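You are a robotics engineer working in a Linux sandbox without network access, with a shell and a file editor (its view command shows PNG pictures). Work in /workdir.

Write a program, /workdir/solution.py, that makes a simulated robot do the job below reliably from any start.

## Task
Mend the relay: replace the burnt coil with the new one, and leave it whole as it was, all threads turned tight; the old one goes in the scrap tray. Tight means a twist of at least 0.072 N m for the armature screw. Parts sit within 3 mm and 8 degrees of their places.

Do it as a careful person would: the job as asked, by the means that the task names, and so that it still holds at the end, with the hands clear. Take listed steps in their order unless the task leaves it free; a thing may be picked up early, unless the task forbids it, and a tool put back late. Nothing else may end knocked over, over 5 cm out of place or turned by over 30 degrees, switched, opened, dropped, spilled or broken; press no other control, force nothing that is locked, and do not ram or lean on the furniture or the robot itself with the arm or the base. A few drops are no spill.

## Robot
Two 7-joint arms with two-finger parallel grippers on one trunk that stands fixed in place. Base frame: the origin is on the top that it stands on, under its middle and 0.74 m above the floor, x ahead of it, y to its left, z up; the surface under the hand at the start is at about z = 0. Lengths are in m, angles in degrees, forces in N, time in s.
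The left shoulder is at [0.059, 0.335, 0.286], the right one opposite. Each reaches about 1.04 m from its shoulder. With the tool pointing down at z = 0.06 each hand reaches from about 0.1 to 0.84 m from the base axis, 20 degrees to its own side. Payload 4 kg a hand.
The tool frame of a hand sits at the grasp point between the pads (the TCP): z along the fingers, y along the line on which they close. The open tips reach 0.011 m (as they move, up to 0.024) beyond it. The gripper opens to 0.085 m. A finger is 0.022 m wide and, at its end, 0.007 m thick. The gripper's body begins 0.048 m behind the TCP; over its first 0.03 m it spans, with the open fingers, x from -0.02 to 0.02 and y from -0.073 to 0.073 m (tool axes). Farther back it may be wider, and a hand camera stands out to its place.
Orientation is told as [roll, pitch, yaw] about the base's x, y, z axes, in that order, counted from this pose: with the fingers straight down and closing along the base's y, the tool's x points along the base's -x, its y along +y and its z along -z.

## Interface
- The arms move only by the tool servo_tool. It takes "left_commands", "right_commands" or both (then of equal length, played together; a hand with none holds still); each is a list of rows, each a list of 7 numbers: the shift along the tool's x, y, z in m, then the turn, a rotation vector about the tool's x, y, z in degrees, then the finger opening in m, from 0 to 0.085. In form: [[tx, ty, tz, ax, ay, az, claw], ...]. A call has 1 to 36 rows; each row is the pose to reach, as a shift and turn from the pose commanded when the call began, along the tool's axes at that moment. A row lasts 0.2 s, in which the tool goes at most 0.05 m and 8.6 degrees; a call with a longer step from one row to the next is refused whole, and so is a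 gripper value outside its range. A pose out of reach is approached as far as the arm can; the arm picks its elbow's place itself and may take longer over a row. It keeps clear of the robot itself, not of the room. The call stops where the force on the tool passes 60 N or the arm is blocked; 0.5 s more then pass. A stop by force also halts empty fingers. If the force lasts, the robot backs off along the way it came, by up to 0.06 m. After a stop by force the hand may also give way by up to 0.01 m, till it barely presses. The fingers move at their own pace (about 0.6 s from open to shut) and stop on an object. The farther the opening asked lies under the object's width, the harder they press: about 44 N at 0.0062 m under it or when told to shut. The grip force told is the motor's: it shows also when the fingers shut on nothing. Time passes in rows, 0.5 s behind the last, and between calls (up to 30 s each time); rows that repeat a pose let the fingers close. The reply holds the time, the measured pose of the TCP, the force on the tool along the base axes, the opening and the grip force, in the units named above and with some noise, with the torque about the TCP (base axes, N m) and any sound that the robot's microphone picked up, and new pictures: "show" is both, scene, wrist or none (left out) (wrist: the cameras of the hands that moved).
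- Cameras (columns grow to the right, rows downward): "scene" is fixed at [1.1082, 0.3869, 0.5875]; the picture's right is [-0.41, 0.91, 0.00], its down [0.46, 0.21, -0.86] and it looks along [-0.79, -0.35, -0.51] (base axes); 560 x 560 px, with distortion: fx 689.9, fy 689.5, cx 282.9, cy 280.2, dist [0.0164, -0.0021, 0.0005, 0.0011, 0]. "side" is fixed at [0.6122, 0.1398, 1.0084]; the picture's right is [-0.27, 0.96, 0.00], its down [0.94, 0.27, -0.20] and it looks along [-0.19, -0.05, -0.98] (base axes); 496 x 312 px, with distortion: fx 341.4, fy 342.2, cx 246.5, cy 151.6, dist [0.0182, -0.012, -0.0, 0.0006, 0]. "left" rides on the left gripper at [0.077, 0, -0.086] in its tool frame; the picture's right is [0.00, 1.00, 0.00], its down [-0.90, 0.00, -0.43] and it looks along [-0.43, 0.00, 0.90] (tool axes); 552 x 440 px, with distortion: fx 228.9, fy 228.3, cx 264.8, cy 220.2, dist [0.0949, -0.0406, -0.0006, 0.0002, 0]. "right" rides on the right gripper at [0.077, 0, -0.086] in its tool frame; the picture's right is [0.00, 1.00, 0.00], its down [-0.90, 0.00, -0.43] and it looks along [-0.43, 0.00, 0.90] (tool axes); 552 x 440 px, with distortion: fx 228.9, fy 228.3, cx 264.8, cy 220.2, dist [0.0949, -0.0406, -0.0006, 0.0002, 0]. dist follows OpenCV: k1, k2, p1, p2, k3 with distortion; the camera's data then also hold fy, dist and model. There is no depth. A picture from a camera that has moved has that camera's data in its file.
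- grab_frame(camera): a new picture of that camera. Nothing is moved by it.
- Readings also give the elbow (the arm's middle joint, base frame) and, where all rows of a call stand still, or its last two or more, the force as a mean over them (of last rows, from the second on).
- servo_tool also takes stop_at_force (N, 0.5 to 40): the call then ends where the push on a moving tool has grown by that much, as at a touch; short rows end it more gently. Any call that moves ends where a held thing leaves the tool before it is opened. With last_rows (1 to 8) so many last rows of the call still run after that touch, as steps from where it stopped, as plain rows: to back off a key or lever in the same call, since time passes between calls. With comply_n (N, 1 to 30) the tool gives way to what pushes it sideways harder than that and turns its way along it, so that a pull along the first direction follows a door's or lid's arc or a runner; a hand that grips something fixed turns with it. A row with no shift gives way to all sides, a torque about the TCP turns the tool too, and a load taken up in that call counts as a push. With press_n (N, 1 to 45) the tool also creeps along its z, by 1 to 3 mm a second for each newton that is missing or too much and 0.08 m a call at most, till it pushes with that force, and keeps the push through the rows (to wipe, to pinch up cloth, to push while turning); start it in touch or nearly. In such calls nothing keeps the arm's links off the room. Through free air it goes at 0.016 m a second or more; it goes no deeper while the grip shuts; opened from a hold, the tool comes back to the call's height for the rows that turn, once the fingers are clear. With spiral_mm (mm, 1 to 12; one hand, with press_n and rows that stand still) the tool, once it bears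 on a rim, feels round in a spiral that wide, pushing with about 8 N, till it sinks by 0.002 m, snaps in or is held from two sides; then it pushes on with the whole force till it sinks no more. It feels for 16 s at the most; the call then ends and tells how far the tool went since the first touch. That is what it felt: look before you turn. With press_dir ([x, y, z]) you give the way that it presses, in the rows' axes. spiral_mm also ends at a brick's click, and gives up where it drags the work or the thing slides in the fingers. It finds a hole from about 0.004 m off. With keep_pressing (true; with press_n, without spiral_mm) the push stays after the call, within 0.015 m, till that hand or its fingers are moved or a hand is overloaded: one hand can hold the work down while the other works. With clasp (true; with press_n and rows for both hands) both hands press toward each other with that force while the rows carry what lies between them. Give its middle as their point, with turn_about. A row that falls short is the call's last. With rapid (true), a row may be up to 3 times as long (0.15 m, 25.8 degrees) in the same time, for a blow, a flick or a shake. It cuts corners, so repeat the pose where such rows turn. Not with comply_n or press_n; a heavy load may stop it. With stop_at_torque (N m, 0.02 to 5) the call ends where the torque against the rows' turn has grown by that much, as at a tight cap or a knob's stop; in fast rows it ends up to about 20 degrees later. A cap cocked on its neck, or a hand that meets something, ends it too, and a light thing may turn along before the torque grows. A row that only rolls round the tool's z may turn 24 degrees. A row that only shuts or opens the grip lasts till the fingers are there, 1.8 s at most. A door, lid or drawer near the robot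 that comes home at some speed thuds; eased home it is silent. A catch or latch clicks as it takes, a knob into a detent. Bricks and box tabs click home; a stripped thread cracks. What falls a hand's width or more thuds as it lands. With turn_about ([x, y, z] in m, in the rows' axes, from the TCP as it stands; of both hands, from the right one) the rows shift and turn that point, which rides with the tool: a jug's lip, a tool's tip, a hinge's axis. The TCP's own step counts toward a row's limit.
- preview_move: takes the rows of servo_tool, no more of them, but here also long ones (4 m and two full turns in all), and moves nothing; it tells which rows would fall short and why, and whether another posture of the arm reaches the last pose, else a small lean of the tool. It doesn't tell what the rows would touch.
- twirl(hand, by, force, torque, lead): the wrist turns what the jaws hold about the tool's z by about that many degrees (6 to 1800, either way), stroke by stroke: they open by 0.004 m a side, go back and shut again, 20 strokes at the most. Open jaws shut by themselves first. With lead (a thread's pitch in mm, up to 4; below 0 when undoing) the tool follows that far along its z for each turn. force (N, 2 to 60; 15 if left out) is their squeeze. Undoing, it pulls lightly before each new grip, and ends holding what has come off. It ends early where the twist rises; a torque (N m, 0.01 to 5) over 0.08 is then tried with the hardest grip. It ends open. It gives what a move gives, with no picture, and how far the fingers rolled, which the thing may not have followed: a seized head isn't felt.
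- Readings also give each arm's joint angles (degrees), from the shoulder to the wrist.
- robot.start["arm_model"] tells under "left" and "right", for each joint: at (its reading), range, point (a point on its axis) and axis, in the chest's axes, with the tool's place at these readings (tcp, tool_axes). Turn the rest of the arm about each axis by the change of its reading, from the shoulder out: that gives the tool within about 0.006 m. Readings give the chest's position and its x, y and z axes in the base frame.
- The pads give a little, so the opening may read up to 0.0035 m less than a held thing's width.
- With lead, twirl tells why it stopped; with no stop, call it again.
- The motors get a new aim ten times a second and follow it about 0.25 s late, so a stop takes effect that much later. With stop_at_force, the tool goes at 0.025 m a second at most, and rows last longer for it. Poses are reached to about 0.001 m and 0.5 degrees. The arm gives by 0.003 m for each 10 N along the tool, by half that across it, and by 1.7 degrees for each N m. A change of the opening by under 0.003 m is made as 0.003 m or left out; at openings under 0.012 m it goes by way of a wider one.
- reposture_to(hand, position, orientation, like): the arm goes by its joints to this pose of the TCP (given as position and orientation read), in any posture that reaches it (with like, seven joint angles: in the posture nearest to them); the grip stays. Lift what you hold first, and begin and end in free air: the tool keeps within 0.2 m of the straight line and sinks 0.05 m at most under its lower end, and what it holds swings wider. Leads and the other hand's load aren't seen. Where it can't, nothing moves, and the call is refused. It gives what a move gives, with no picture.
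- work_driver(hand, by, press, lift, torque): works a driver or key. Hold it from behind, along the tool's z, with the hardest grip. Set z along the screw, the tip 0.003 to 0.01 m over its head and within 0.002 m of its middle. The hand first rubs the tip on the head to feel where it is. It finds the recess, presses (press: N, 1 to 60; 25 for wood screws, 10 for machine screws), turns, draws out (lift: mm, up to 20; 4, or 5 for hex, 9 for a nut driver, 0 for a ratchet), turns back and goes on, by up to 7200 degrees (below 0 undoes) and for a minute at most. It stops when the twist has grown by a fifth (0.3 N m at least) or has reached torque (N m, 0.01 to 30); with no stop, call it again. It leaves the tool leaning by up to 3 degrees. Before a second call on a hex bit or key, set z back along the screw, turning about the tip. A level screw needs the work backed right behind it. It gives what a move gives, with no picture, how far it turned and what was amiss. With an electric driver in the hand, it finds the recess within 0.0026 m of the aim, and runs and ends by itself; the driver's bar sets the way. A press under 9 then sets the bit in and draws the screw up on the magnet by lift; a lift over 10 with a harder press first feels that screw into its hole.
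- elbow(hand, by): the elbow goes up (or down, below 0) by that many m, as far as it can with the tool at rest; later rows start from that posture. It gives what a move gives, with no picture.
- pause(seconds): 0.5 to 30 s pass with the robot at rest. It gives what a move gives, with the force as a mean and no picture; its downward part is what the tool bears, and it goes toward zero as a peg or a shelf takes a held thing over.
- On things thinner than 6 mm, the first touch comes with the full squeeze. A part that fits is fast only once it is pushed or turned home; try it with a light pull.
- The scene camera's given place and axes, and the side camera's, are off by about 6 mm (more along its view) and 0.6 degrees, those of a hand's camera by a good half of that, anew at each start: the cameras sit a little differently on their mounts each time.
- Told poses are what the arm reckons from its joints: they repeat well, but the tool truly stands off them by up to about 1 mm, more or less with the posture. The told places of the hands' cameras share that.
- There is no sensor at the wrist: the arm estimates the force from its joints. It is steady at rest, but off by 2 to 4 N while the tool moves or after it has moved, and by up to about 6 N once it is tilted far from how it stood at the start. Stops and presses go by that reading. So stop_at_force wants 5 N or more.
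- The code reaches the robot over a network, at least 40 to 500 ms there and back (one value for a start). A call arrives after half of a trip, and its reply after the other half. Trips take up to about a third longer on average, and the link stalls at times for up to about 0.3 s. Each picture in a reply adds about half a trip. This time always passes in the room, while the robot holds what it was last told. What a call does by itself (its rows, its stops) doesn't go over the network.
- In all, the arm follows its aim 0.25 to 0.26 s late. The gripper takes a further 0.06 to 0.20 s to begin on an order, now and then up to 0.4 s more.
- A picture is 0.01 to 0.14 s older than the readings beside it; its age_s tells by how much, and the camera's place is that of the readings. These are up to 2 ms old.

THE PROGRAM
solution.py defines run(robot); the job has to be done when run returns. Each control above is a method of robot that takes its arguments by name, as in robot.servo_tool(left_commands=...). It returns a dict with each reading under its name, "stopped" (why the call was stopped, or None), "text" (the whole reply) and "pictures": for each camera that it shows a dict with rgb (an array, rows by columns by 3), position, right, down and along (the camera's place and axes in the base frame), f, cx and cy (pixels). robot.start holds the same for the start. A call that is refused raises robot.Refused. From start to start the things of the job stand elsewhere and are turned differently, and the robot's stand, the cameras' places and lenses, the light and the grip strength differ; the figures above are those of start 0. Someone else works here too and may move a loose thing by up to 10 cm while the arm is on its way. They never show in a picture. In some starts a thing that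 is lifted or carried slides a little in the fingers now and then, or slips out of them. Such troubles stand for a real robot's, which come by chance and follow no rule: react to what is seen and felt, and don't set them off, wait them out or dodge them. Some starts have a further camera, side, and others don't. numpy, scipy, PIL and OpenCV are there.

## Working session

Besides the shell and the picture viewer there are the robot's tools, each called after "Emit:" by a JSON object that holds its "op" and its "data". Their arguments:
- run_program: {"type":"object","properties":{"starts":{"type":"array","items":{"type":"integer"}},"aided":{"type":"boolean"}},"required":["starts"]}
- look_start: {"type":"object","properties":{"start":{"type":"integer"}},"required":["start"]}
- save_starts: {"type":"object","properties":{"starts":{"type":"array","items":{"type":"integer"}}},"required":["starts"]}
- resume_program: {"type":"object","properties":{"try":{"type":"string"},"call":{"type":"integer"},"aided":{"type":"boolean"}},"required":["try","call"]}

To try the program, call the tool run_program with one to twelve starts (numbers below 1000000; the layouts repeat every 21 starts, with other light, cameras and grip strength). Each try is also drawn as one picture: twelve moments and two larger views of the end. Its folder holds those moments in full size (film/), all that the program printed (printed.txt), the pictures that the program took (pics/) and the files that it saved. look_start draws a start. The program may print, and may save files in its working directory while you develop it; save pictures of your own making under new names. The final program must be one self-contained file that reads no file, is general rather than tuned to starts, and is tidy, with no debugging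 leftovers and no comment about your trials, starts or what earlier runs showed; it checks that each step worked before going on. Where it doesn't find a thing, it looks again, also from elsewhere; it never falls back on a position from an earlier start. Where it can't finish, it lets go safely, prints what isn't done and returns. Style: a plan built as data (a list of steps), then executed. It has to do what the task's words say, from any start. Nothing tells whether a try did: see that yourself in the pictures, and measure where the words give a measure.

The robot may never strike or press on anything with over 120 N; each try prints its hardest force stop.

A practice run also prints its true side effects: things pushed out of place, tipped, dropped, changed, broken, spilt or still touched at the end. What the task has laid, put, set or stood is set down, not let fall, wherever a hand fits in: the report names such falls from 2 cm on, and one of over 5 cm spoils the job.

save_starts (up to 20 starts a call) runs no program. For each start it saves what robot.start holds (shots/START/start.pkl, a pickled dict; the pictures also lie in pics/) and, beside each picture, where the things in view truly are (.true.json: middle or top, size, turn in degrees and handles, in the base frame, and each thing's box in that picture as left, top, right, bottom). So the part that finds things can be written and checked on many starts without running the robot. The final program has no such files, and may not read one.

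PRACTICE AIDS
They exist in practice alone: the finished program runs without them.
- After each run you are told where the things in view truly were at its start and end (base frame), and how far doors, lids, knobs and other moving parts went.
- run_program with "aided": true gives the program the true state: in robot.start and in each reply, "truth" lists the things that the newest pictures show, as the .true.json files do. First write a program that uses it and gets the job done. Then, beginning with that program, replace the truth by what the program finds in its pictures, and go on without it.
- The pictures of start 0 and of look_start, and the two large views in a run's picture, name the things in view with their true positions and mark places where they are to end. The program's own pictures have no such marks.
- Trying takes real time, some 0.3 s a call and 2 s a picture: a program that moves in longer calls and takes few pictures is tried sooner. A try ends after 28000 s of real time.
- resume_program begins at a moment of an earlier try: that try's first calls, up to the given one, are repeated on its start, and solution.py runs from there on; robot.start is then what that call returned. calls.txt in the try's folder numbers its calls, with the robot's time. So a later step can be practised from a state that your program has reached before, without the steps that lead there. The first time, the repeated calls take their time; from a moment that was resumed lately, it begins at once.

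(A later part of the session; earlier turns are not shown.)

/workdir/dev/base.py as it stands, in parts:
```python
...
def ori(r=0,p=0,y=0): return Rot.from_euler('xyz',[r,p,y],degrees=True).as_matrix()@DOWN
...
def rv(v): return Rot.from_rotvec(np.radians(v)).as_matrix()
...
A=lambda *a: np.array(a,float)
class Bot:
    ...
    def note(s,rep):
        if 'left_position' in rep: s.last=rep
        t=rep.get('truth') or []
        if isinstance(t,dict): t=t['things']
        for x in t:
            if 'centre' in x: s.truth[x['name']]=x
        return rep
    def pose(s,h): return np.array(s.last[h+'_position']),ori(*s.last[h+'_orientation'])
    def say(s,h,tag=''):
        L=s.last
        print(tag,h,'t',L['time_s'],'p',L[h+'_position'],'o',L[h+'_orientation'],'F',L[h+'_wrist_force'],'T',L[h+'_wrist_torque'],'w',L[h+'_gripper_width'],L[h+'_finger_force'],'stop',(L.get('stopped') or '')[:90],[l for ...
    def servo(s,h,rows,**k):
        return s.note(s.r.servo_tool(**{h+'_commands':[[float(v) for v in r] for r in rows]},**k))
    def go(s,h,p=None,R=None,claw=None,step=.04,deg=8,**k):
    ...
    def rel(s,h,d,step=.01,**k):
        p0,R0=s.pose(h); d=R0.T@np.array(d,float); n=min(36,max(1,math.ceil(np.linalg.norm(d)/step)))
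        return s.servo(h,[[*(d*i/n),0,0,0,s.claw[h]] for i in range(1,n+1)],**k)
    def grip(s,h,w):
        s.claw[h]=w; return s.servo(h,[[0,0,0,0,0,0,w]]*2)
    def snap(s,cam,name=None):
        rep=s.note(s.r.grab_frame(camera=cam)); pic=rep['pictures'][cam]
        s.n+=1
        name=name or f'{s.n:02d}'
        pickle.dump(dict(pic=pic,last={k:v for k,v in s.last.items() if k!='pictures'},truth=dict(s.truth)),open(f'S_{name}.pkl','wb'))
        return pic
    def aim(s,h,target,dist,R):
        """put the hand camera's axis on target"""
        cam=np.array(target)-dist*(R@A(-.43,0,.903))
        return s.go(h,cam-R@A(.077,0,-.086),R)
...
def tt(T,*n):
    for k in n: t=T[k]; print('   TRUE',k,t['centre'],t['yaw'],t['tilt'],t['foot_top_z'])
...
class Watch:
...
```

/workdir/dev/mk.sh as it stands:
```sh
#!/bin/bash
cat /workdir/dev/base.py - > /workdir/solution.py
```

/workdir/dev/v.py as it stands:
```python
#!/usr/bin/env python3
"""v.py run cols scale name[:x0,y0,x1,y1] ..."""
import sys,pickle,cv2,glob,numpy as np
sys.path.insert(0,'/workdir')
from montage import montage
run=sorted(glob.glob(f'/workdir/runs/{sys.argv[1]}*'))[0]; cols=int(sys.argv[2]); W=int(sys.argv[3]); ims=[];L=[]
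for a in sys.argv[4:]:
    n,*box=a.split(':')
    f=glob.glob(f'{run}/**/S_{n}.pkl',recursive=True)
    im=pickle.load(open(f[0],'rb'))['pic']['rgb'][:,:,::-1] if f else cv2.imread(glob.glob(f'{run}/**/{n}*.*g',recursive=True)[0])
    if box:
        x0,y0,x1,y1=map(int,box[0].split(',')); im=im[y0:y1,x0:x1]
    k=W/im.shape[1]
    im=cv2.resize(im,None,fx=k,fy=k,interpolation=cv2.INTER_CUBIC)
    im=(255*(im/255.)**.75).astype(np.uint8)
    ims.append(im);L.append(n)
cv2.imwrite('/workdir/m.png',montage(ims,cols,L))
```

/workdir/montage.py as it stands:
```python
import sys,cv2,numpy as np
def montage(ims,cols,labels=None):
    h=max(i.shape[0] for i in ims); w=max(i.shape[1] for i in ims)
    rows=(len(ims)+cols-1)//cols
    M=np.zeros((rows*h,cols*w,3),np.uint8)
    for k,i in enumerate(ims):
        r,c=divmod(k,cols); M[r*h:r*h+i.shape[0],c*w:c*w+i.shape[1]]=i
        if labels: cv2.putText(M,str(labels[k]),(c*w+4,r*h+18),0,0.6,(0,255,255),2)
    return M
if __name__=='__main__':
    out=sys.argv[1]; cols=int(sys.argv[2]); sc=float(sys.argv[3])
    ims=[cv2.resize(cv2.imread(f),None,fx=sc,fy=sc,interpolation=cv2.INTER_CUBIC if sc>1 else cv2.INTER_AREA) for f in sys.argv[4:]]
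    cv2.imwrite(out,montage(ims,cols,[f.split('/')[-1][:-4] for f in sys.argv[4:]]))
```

```bash
cd /workdir; grep -E '^(-1|1) ' runs/017_start0/printed.txt | cut -c1-170 | sed -n 7,21p;  grep -vE '^(-1|1) ' runs/017_start0/printed.txt | awk '{print $1,$2,$4,$5,$6,$7}' | tr '\n' ';' | cut -c1-1500
```

```text
-1 0.251 0.251 d 180.0 0.08 6.6 -0.01 [-40.1, -71.8]
-1 0.2515 0.2516 d 180.0 0.081 5.5 -0.04 [-43.0, -73.8]
-1 0.2519 0.252 d 180.0 0.081 5.7 -0.08 [-39.3, -71.9]
-1 0.2496 0.2493 d 138.0 0.081 4.5 -0.01 [-42.3, -73.3]
-1 0.2495 0.2486 d 137.0 0.082 5.7 0.12 [-38.1, -71.1]
-1 0.2491 0.2492 d 179.0 0.082 6.2 -0.13 [-41.3, -72.8]
-1 0.2493 0.2493 d 179.0 0.082 4.7 0.02 [-37.2, -70.8]
-1 0.2499 0.2496 d 180.0 0.082 5.8 -0.13 [-42.3, -73.3]
-1 0.2498 0.2495 d 180.0 0.082 6.6 -0.1 [-38.3, -71.1]
1 0.2492 0.2493 d 184.0 0.082 4.0 0.01 [-85.8, 80.9]
1 0.2494 0.2484 d 182.0 0.082 5.0 0.02 [5.0, 126.2]
1 0.2514 0.2483 d 266.0 0.081 4.7 -0.06 [38.3, 140.1]
1 0.2513 0.2479 d 268.0 0.081 4.1 -0.13 [36.6, 139.1]
1 0.2484 0.2475 d 182.0 0.081 5.1 -0.06 [40.0, 140.8]
1 0.2494 0.2471 d 182.0 0.08 4.6 -0.1 [41.9, 141.6]
start 123.0 [ 0.3 -3.6 65.7];turn 135.2 [-1.1 -3.7 64.6] 87;back 139.7 [ 0.9 -3.8 65.2];turn 163.9 [-0.5 -2.8 65.4] 86;back 196.7 [ 0.9 -3.5 65.9];turn 249.7 [-1.2 -3.5 65. ];back 254.0 [ 0.5 -3.9 61.2];turn 264.7 [-1. -3.4 61.3] 87;go 284.4 [ 0.8 -3.4 61.4];turn 307.8 [-0.7 -3.5 61.3] 86;go 328.1 [ 0.8 -3.3 61.9];touch 351.0 [-0.7 -3.4 61.2] 87;turn 357.0 [ 0.7 -3.5 61.3];back 361.0 [-0.7 -2.5 60.8] 87;turn 371.2 [ 0.3 -3.9 61.4];back 375.3 [-0.3 -2. 61.1] 87;turn 384.7 [-0.5 -5.2 61.3] 87;back 389.0 [-0.1 -2.3 60.8] 87;turn 398.4 [ 0.4 -4.9 60.9];back 402.7 [-0.4 -2. 61. ];turn 412.6 [-0.1 -4.9 60.5] 87;back 416.9 [-0.4 -2.8 60.5] 87;turn 426.7 [ 0.3 -4.8 61.1];back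 431.0 [-0.8 -2.2 60.7] 87;turn 440.6 [ 0.3 -5.2 60.8];back 444.9 [-0.8 -2.4 61.4] 87;turn 454.2 [-0. -5.1 60.6] 87;back 458.4 [-0. -2. 61.1] 87;turn 468.2 [-0.5 -5. 60.9] 87;back 472.6 [-0.7 -2.4 60.9] 87;turn 481.7 [ 0.4 -4.9 60.9];back 486.0 [-1.1 -2.8 59.2] 87;turn 495.9 [-0.1 -4.6 59.1] 87;back 500.2 [ 0.5 -2.5 54.;turn 510.7 [ 0. -5.5 54.7];back 515.0 [-0.3 -2.3 54.5] 87;
```

```bash
cd /workdir; dev/mk.sh <<'E'
def run(robot):
    b=Bot(robot); T=b.truth; L='left'; R='right'; W=Watch(b); W('start')
    def j(tag): print(tag,b.last['time_s'],b.last['left_position'],b.last['left_orientation'],b.last['left_joint angles'])
    b.go(L,A(.425,.07,.256),ori(0,0,20)); j('go')
    q=b.last['left_joint angles']
    for i in range(4):
        b.rel(L,A(0,0,-.008),step=.0007,stop_at_force=5)
        b.servo(L,[[0,0,0,0,0,0,0]]*2+[[0,0,0,0,0,-10*k,0] for k in range(1,19)],press_n=6); j('turn')
        b.servo(L,[[0,0,-.003,0,0,0,0]]+[[0,0,-.007,0,0,0,0]]*2); W('lift')
        if i<2: b.servo(L,[[0,0,0,0,0,22.5*k,0] for k in range(1,9)])
        else: b.note(robot.reposture_to(hand=L,position=[.425,.07,.256],orientation=[0,0,20],like=q))
        W('back'); j('back')
    b.rel(L,A(0,0,.01))
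    for step in (5,10,24):
        n=120//step
        b.servo(L,[[0,0,0,0,0,-step*k,0] for k in range(1,n+1)]); j(f'free{step}')
        b.servo(L,[[0,0,0,0,0,step*k,0] for k in range(1,n+1)]); j(f'free{step}')
    b.servo(L,[[0,0,0,0,0,-10*k,0] for k in range(1,13)],stop_at_torque=2); j('sat')
    b.servo(L,[[0,0,0,0,0,10*k,0] for k in range(1,13)],comply_n=20); j('comply')
E
```

```text
(no output)
```

Emit:
{"op": "resume_program", "data": {"try": "006_start0", "call": 78, "aided": true}}

```text
start 0: the program ran to its end; ended at 227 s after 26 calls; force stops 0; side effects: relay driver is still touched; picture: runs/018_start0/film.png
truly, at the start (base frame, m): coil middle [0.709, 0.01, 0.029], turned -149.0 degrees; relay armature middle [0.452, 0.07, 0.084], turned -180.0 degrees; armature screw middle [0.425, 0.07, 0.077], turned -180.0 degrees; relay cover middle [0.45, 0.07, 0.06], turned -180.0 degrees; burnt coil middle [0.456, 0.07, 0.053], turned -180.0 degrees; scrap tray top [0.221, -0.025, 0.004], turned 161.0 degrees; leaflet middle [0.414, -0.254, 0.133], turned -177.0 degrees; cross screwdriver middle [0.232, 0.132, 0.015], turned 0.0 degrees; scrap tray middle [0.221, -0.025, 0.015], turned 161.0 degrees
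truly, at the end (base frame, m): coil middle [0.709, 0.01, 0.029], turned -149.0 degrees; relay armature middle [0.452, 0.07, 0.084], turned 180.0 degrees; armature screw middle [0.425, 0.07, 0.079], turned -73.0 degrees; relay cover middle [0.45, 0.22, 0.036], turned -180.0 degrees; burnt coil middle [0.456, 0.07, 0.053], turned -180.0 degrees; scrap tray top [0.221, -0.025, 0.004], turned 161.0 degrees; cross screwdriver middle [0.427, 0.066, 0.202], turned -52.0 degrees; leaflet middle [0.414, -0.254, 0.133], turned -177.0 degrees; scrap tray middle [0.221, -0.025, 0.015], turned 161.0 degrees; kitting board middle [0.726, 0.061, 0.008], turned 160.0 degrees
start 123.0 off [ 0.3 -3.6 65.7] 87 z 0.2587 yaw 0.0 w 0.0296 F [1.4, -0.5, -0.7] Tz 0.1 scr 0.077 -180.0 
go 124.7 [0.425, 0.07, 0.2563] [-0.2, 0.0, 20.1] [-6.1, 41.7, -75.8, 87.9, 40.6, 82.0, 88.1]
turn 134.1 [0.4247, 0.0702, 0.2488] [-0.2, 0.4, -159.9] [18.0, 24.1, -25.6, 89.6, 11.4, 68.8, -65.9]
back 139.4 [0.4252, 0.0697, 0.2538] [-0.2, -0.1, 20.1] [-7.1, 47.7, -84.6, 88.2, 47.7, 87.1, 81.9]
turn 148.4 [0.4245, 0.0704, 0.249] [-0.1, 0.4, -159.8] [12.9, 25.5, -33.7, 89.5, 15.2, 69.5, -69.5]
back 153.8 [0.4251, 0.0692, 0.2538] [-0.1, -0.2, 20.0] [-6.8, 52.6, -91.3, 88.1, 52.8, 92.1, 77.6]
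turn 162.7 [0.4253, 0.0704, 0.2496] [-0.2, 0.2, -159.6] [8.8, 27.2, -40.5, 89.0, 18.7, 70.6, -72.9]
back 173.5 [0.4249, 0.0702, 0.2557] [0.1, 0.2, 20.2] [-5.8, 41.6, -75.3, 87.6, 40.2, 82.1, 88.3]
turn 183.4 [0.425, 0.0696, 0.2495] [-0.2, 0.2, -160.1] [18.2, 24.2, -25.4, 89.2, 11.1, 69.1, -65.6]
back 193.8 [0.4248, 0.07, 0.2563] [0.0, 0.1, 20.3] [-5.6, 40.8, -74.1, 87.7, 39.3, 81.5, 88.9]
free5 200.9 [0.4251, 0.0701, 0.2659] [-0.1, 0.0, 139.8] [6.8, 27.2, -43.9, 87.0, 19.5, 73.6, -12.9]
free5 206.6 [0.4253, 0.0701, 0.2654] [-0.1, -0.1, 20.2] [-5.7, 40.3, -74.7, 86.7, 39.1, 82.6, 89.3]
free10 210.0 [0.4253, 0.07, 0.2656] [0.1, 0.1, 140.1] [6.9, 27.0, -43.4, 87.1, 19.0, 73.3, -12.8]
free10 213.3 [0.4254, 0.0698, 0.2662] [0.2, -0.1, 20.0] [-5.3, 40.3, -74.5, 86.3, 39.0, 83.1, 89.6]
free24 216.5 [0.4262, 0.0706, 0.2656] [-0.1, -0.2, 139.8] [45.0, 21.3, 14.0, 88.2, -5.2, 71.4, 10.0]
free24 219.0 [0.4267, 0.0708, 0.2656] [-0.1, -0.1, 20.3] [-5.9, 40.7, -75.3, 86.5, 39.5, 83.0, 89.1]
sat 223.0 [0.4249, 0.0703, 0.2651] [0.0, -0.1, 139.9] [6.4, 27.4, -44.5, 87.0, 19.7, 73.8, -13.2]
comply 227.1 [0.4249, 0.07, 0.2654] [-0.1, -0.2, 19.9] [-5.3, 39.1, -72.9, 86.8, 37.7, 81.7, 90.7]
```

```bash
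cd /workdir; dev/mk.sh <<'E'
def run(robot):
    b=Bot(robot); T=b.truth; L='left'; R='right'
    b.go(R,A(.3,-.3,.45))
    c=A(*T['relay cover']['centre']); k=A(*T['coil']['centre']); ky=T['coil']['yaw']
    b.go(L,c+A(0,0,.12),ori()); b.snap(L,'cov_a')
    b.go(L,c+A(0,0,.015),ori()); b.grip(L,0); b.say(L); b.snap(L,'cov_held0')
    b.rel(L,A(0,0,.02),step=.002); b.say(L); b.rel(L,A(0,0,.06),step=.02); b.snap(L,'cov_held1')
    b.rel(L,A(0,.16,0),step=.02); b.rel(L,A(0,0,-.095),step=.02); b.snap(L,'cov_held2'); b.rel(L,A(0,0,-.015),step=.001,stop_at_force=6); b.grip(L,.085)
    b.rel(L,A(0,0,.06),step=.02); b.snap(L,'cov_park0'); b.rel(L,A(0,0,.08),step=.02); b.snap(L,'cov_park1'); b.snap('scene','cov_scene')
    for i,(y,p,d) in enumerate([(0,0,.2),(0,10,.17),(90,0,.2),(90,-25,.2),(180,0,.2),(180,-20,.2),(135,-10,.2),(45,0,.25),(-45,0,.2)]):
        b.aim(L,c+A(0,0,-.01),d,ori(0,p,y)); b.snap(L,f'rel{i}')
    b.go(L,c+A(0,0,.15),ori())
    b.go(L,A(k[0],k[1],.2),ori())
    for i,(y,p,d) in enumerate([(0,0,.2),(0,0,.15),(ky-45,-15,.14),(ky-45,-30,.14),(ky,-30,.14),(ky,-15,.14),(ky-90,-30,.14),(ky-90,-15,.14)]):
        b.aim(L,k+A(0,0,-.0),d,ori(0,p,y)); b.snap(L,f'coil{i}'); print(i,b.last['left_position'],b.last['left_orientation'])
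    b.go(L,k+A(0,0,.08),ori(0,0,ky),claw=.06); b.go(L,A(k[0],k[1],k[2]+.004),step=.01); b.grip(L,0); b.say(L); b.snap(L,'coil_held0')
    b.rel(L,A(0,0,.15),step=.02); b.snap(L,'coil_held1'); tt(T,'coil')
    G=ori(-70,0,0); b.go(L,A(.45,.15,.25),G); p,G=b.pose(L)
    for i,(dist,Rr) in enumerate([(.13,ori(55,0,0)@rv([0,0,0])),(.13,ori(75,0,0))]):
        b.go(R,A(.45,-.1,.4),ori(40,0,0),claw=.085)
        b.aim(R,p+.03*G[:,2],dist+.03,Rr); b.say(R); b.snap(R,f'under{i}')
    b.go(R,A(.45,-.1,.4),ori(40,0,0))
    b.go(L,A(.45,.3,.15),ori(0,0,0)); b.go(L,A(.4,.35,.03),ori()); b.rel(L,A(0,0,-.015),step=.001,stop_at_force=6); b.say(L); b.grip(L,.06); b.rel(L,A(0,0,.15),step=.03)
    for w in (.085,.06,.04,.02,0):
        b.grip(L,w); b.snap(L,f'fing{int(w*1000)}')
E
```

```text
(no output)
```

Emit:
{"op": "run_program", "data": {"starts": [2], "aided": true}}

```text
start 2: the program ran to its end; ended at 124 s after 84 calls; force stops 0; side effects: none; picture: runs/019_start2/film.png
truly, at the start (base frame, m): coil middle [0.681, 0.166, 0.021], turned 48.0 degrees; relay armature middle [0.502, 0.07, 0.084], turned 180.0 degrees; armature screw middle [0.475, 0.07, 0.077], turned 180.0 degrees; relay cover middle [0.5, 0.07, 0.06], turned 180.0 degrees; burnt coil middle [0.506, 0.07, 0.053], turned 180.0 degrees; scrap tray top [0.242, -0.063, 0.004], turned -178.0 degrees; leaflet middle [0.59, -0.188, 0.133], turned -177.0 degrees; scrap tray middle [0.242, -0.063, 0.015], turned -178.0 degrees; cross screwdriver middle [0.23, 0.053, 0.015], turned -6.0 degrees; kitting board middle [0.78, 0.03, 0.008], turned 180.0 degrees
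truly, at the end (base frame, m): coil middle [0.692, 0.234, 0.021], turned 47.0 degrees; relay armature middle [0.502, 0.07, 0.084], turned 180.0 degrees; armature screw middle [0.475, 0.07, 0.077], turned 180.0 degrees; relay cover middle [0.5, 0.23, 0.036], turned 180.0 degrees; burnt coil middle [0.506, 0.07, 0.053], turned 180.0 degrees; scrap tray top [0.242, -0.063, 0.004], turned -178.0 degrees; leaflet middle [0.59, -0.188, 0.133], turned -177.0 degrees; cross screwdriver middle [0.23, 0.053, 0.015], turned -6.0 degrees; scrap tray middle [0.242, -0.063, 0.015], turned -178.0 degrees; kitting board middle [0.78, 0.03, 0.008], turned 180.0 degrees
 left t 9.0 p [0.4996, 0.0696, 0.0749] o [0.0, -0.1, 0.0] F [0.2, -0.6, 0.0] T [-0.02, -0.07, 0.05] w 0.0547 32.0 stop  []
 left t 12.4 p [0.4998, 0.0703, 0.0958] o [0.0, -0.1, 0.0] F [0.4, -0.1, -1.1] T [0.01, -0.16, -0.12] w 0.0547 31.9 stop  ['heard: pop']
0 [0.6721, 0.1667, 0.1159] [0.2, -0.3, 0.1]
1 [0.6942, 0.1653, 0.0703] [0.1, -0.1, 0.1]
2 [0.6862, 0.1678, 0.0641] [0.0, -15.0, 2.9]
3 [0.6747, 0.1647, 0.0648] [-0.1, -30.0, 3.3]
4 [0.6781, 0.1618, 0.0641] [0.0, -29.8, 47.9]
5 [0.6847, 0.1695, 0.0649] [0.1, -15.1, 47.9]
6 [0.6767, 0.171, 0.0642] [0.1, -30.0, -41.9]
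7 [0.6849, 0.1617, 0.0646] [-0.1, -15.2, -42.3]
 left t 84.7 p [0.6812, 0.1663, 0.0248] o [0.4, 0.0, 48.0] F [-0.7, 0.9, 1.4] T [-0.11, -0.2, -0.04] w 0.0 25.7 stop  []
   TRUE coil [0.692, 0.234, 0.021] 47.0 0 [0.0, 0.042]
 right t 96.1 p [0.4589, 0.0743, 0.2743] o [55.3, -0.4, 0.2] F [0.1, -1.2, 1.7] T [-0.19, 0.13, -0.03] w 0.0851 0.1 stop  []
 right t 100.0 p [0.4536, 0.0514, 0.2975] o [53.4, -1.6, 0.9] F [-0.3, -1.8, 2.2] T [-0.03, -0.03, 0.11] w 0.0851 0.1 stop stopped in row 2 (right hand): the arm was blocked (upper arm on something outside); the c ['the right upper arm leant on something, up to 48 N', 'hardest press of base, trunk or arm so far: 44 N', 'stops so far: 2']
 left t 109.0 p [0.3999, 0.349, 0.024] o [-0.2, 0.0, 0.1] F [-0.8, 0.8, 0.2] T [-0.17, -0.18, -0.01] w 0.0 25.8 stop stopped in row 9 (left hand): the force on the tool changed by as much as was asked; the c ['hardest press of base, trunk or arm so far: 44 N', 'stops so far: 3']
```

```bash
cd /workdir; dev/v.py 019 4 480 coil2:205,160,325,280 coil3:205,160,325,280 coil4:205,160,325,280 coil5:205,160,325,280 coil6:205,160,325,280 coil7:205,160,325,280 under0:205,160,325,280 under1:205,160,325,280
```

```text
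(no output)
```

View /workdir/m.png

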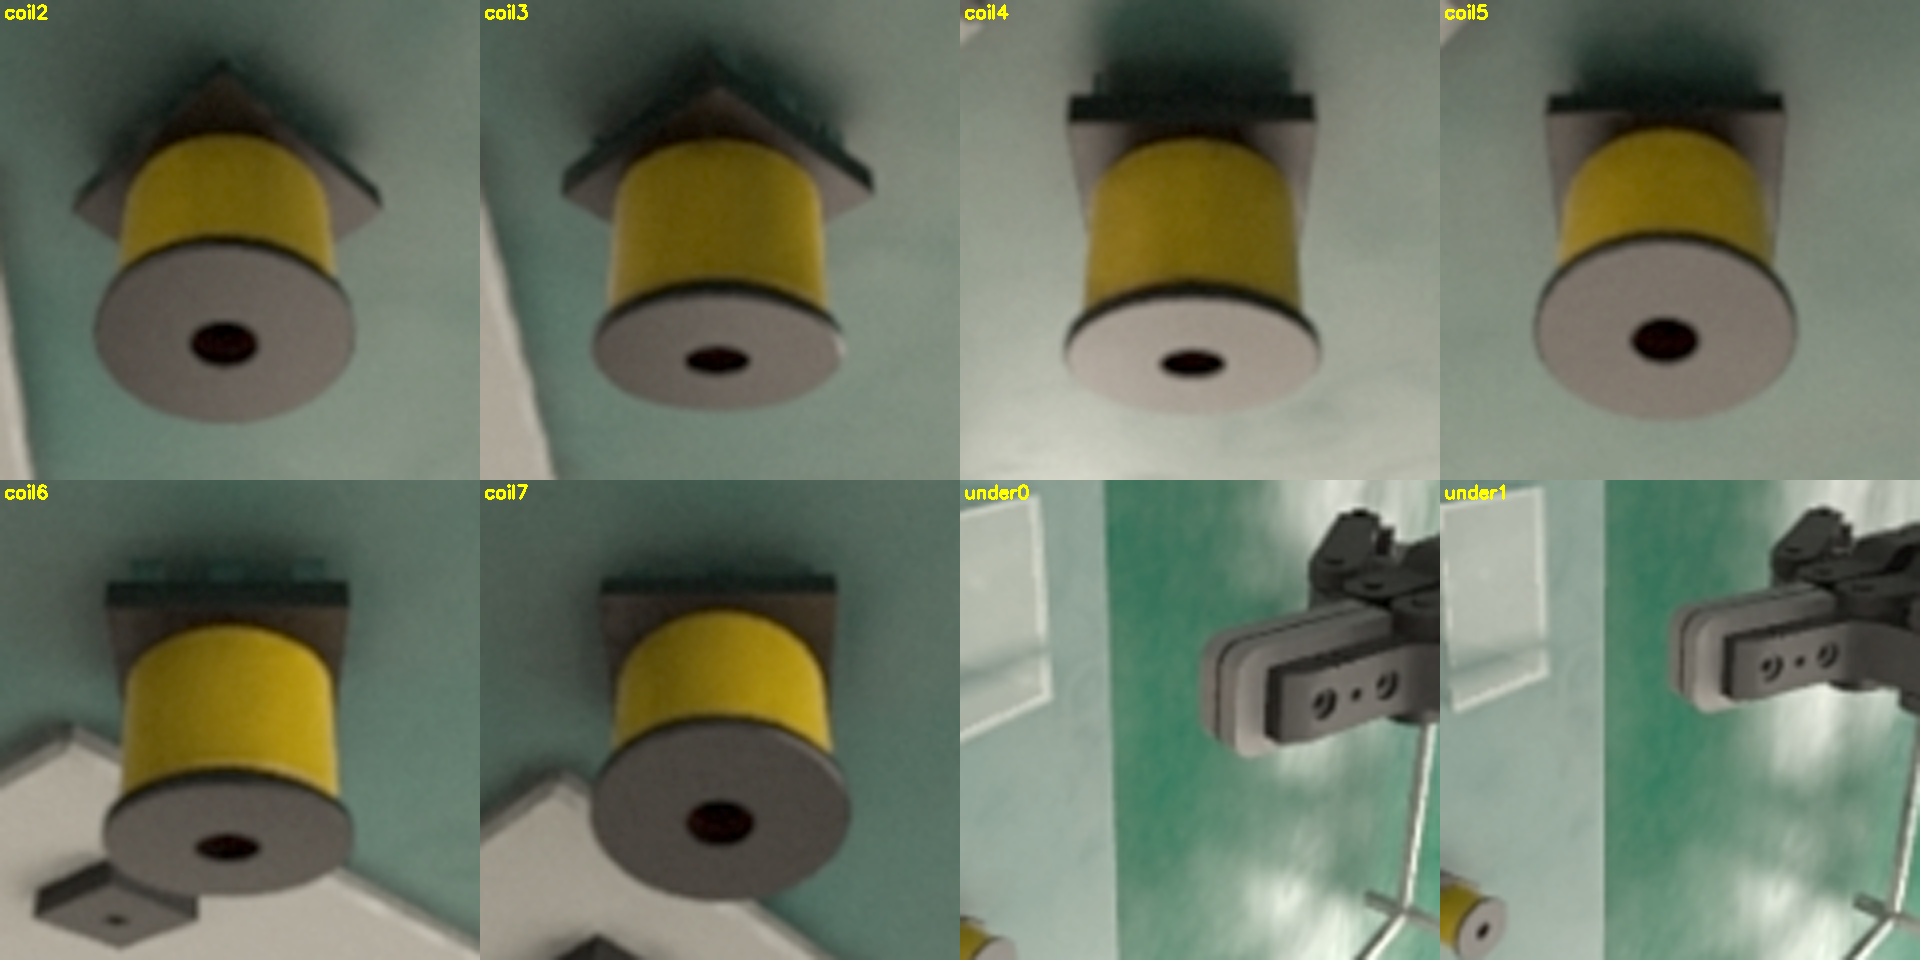

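```bash
cd /workdir; python3 - <<'E'
import pickle,glob,numpy as np
rows=[]
for f in glob.glob(f'runs/019*/S_*.pkl'):
    d=pickle.load(open(f,'rb')); L=d['last']; t=d['truth'].get('coil')
    rows.append((L['time_s'],f.split('S_')[1],L['left_position'],t['centre'],L['right_elbow']))
for r in sorted(rows)[20:28]: print(*r)
exec(open('dev/base.py').read())
for r in ('002','010','019'):
  o=[]
  for f in glob.glob(f'runs/{r}*/S_*.pkl'):
    d=pickle.load(open(f,'rb')); L=d['last']; p=d['pic']
    if p['f']>300: continue
    h=min(('left','right'),key=lambda h:np.linalg.norm(p['position']-L[h+'_position']))
    R=ori(*L[h+'_orientation']); o.append([*(R.T@(p['position']-L[h+'_position'])*1000),*(R.T@p['along']),*(R.T@p['right'])])
  print(r,np.mean(o,0).round(4),np.std(o,0).round(4))
E
dev/v.py 019 4 480 cov_a cov_held0 cov_held1 cov_held2 cov_park0 cov_park1 cov_scene coil_held0 rel2 rel4 rel7 fing40
```

```text
69.0 coil4.pkl [0.6781, 0.1618, 0.0641] [0.681, 0.166, 0.021] [-0.007, -0.3309, 0.7011]
70.8 coil5.pkl [0.6847, 0.1695, 0.0649] [0.681, 0.166, 0.021] [-0.007, -0.3309, 0.7011]
74.7 coil6.pkl [0.6767, 0.171, 0.0642] [0.681, 0.166, 0.021] [-0.007, -0.3309, 0.7011]
76.7 coil7.pkl [0.6849, 0.1617, 0.0646] [0.681, 0.166, 0.021] [-0.007, -0.3309, 0.7011]
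84.7 coil_held0.pkl [0.6812, 0.1663, 0.0248] [0.692, 0.234, 0.021] [-0.007, -0.3309, 0.7011]
87.6 coil_held1.pkl [0.6808, 0.1669, 0.1747] [0.692, 0.234, 0.021] [-0.007, -0.3309, 0.7011]
96.1 under0.pkl [0.4501, 0.1493, 0.2507] [0.692, 0.234, 0.021] [0.3261, -0.425, 0.598]
100.0 under1.pkl [0.4501, 0.1491, 0.2507] [0.692, 0.234, 0.021] [0.2949, -0.432, 0.62]
002 [ 7.76724e+01  4.86200e-01 -8.62017e+01 -4.29400e-01 -1.20000e-03
  9.03100e-01 -4.00000e-04  1.00000e+00  1.20000e-03] [0.4147 0.7796 0.494  0.0023 0.0012 0.0011 0.0018 0.     0.0017]
010 [ 7.59110e+01  2.75000e-02 -8.55891e+01 -4.30000e-01 -1.00000e-04
  9.02800e-01 -8.00000e-04  1.00000e+00 -2.00000e-04] [8.241e-01 8.983e-01 2.816e-01 7.000e-04 1.000e-03 3.000e-04 1.000e-03
 0.000e+00 1.000e-03]
019 [ 7.70499e+01 -6.21000e-01 -8.60657e+01 -4.30000e-01  1.00000e-04
  9.02800e-01 -1.00000e-04  1.00000e+00 -1.00000e-04] [5.056e-01 6.003e-01 4.313e-01 1.000e-03 1.500e-03 5.000e-04 1.200e-03
 0.000e+00 1.300e-03]
```

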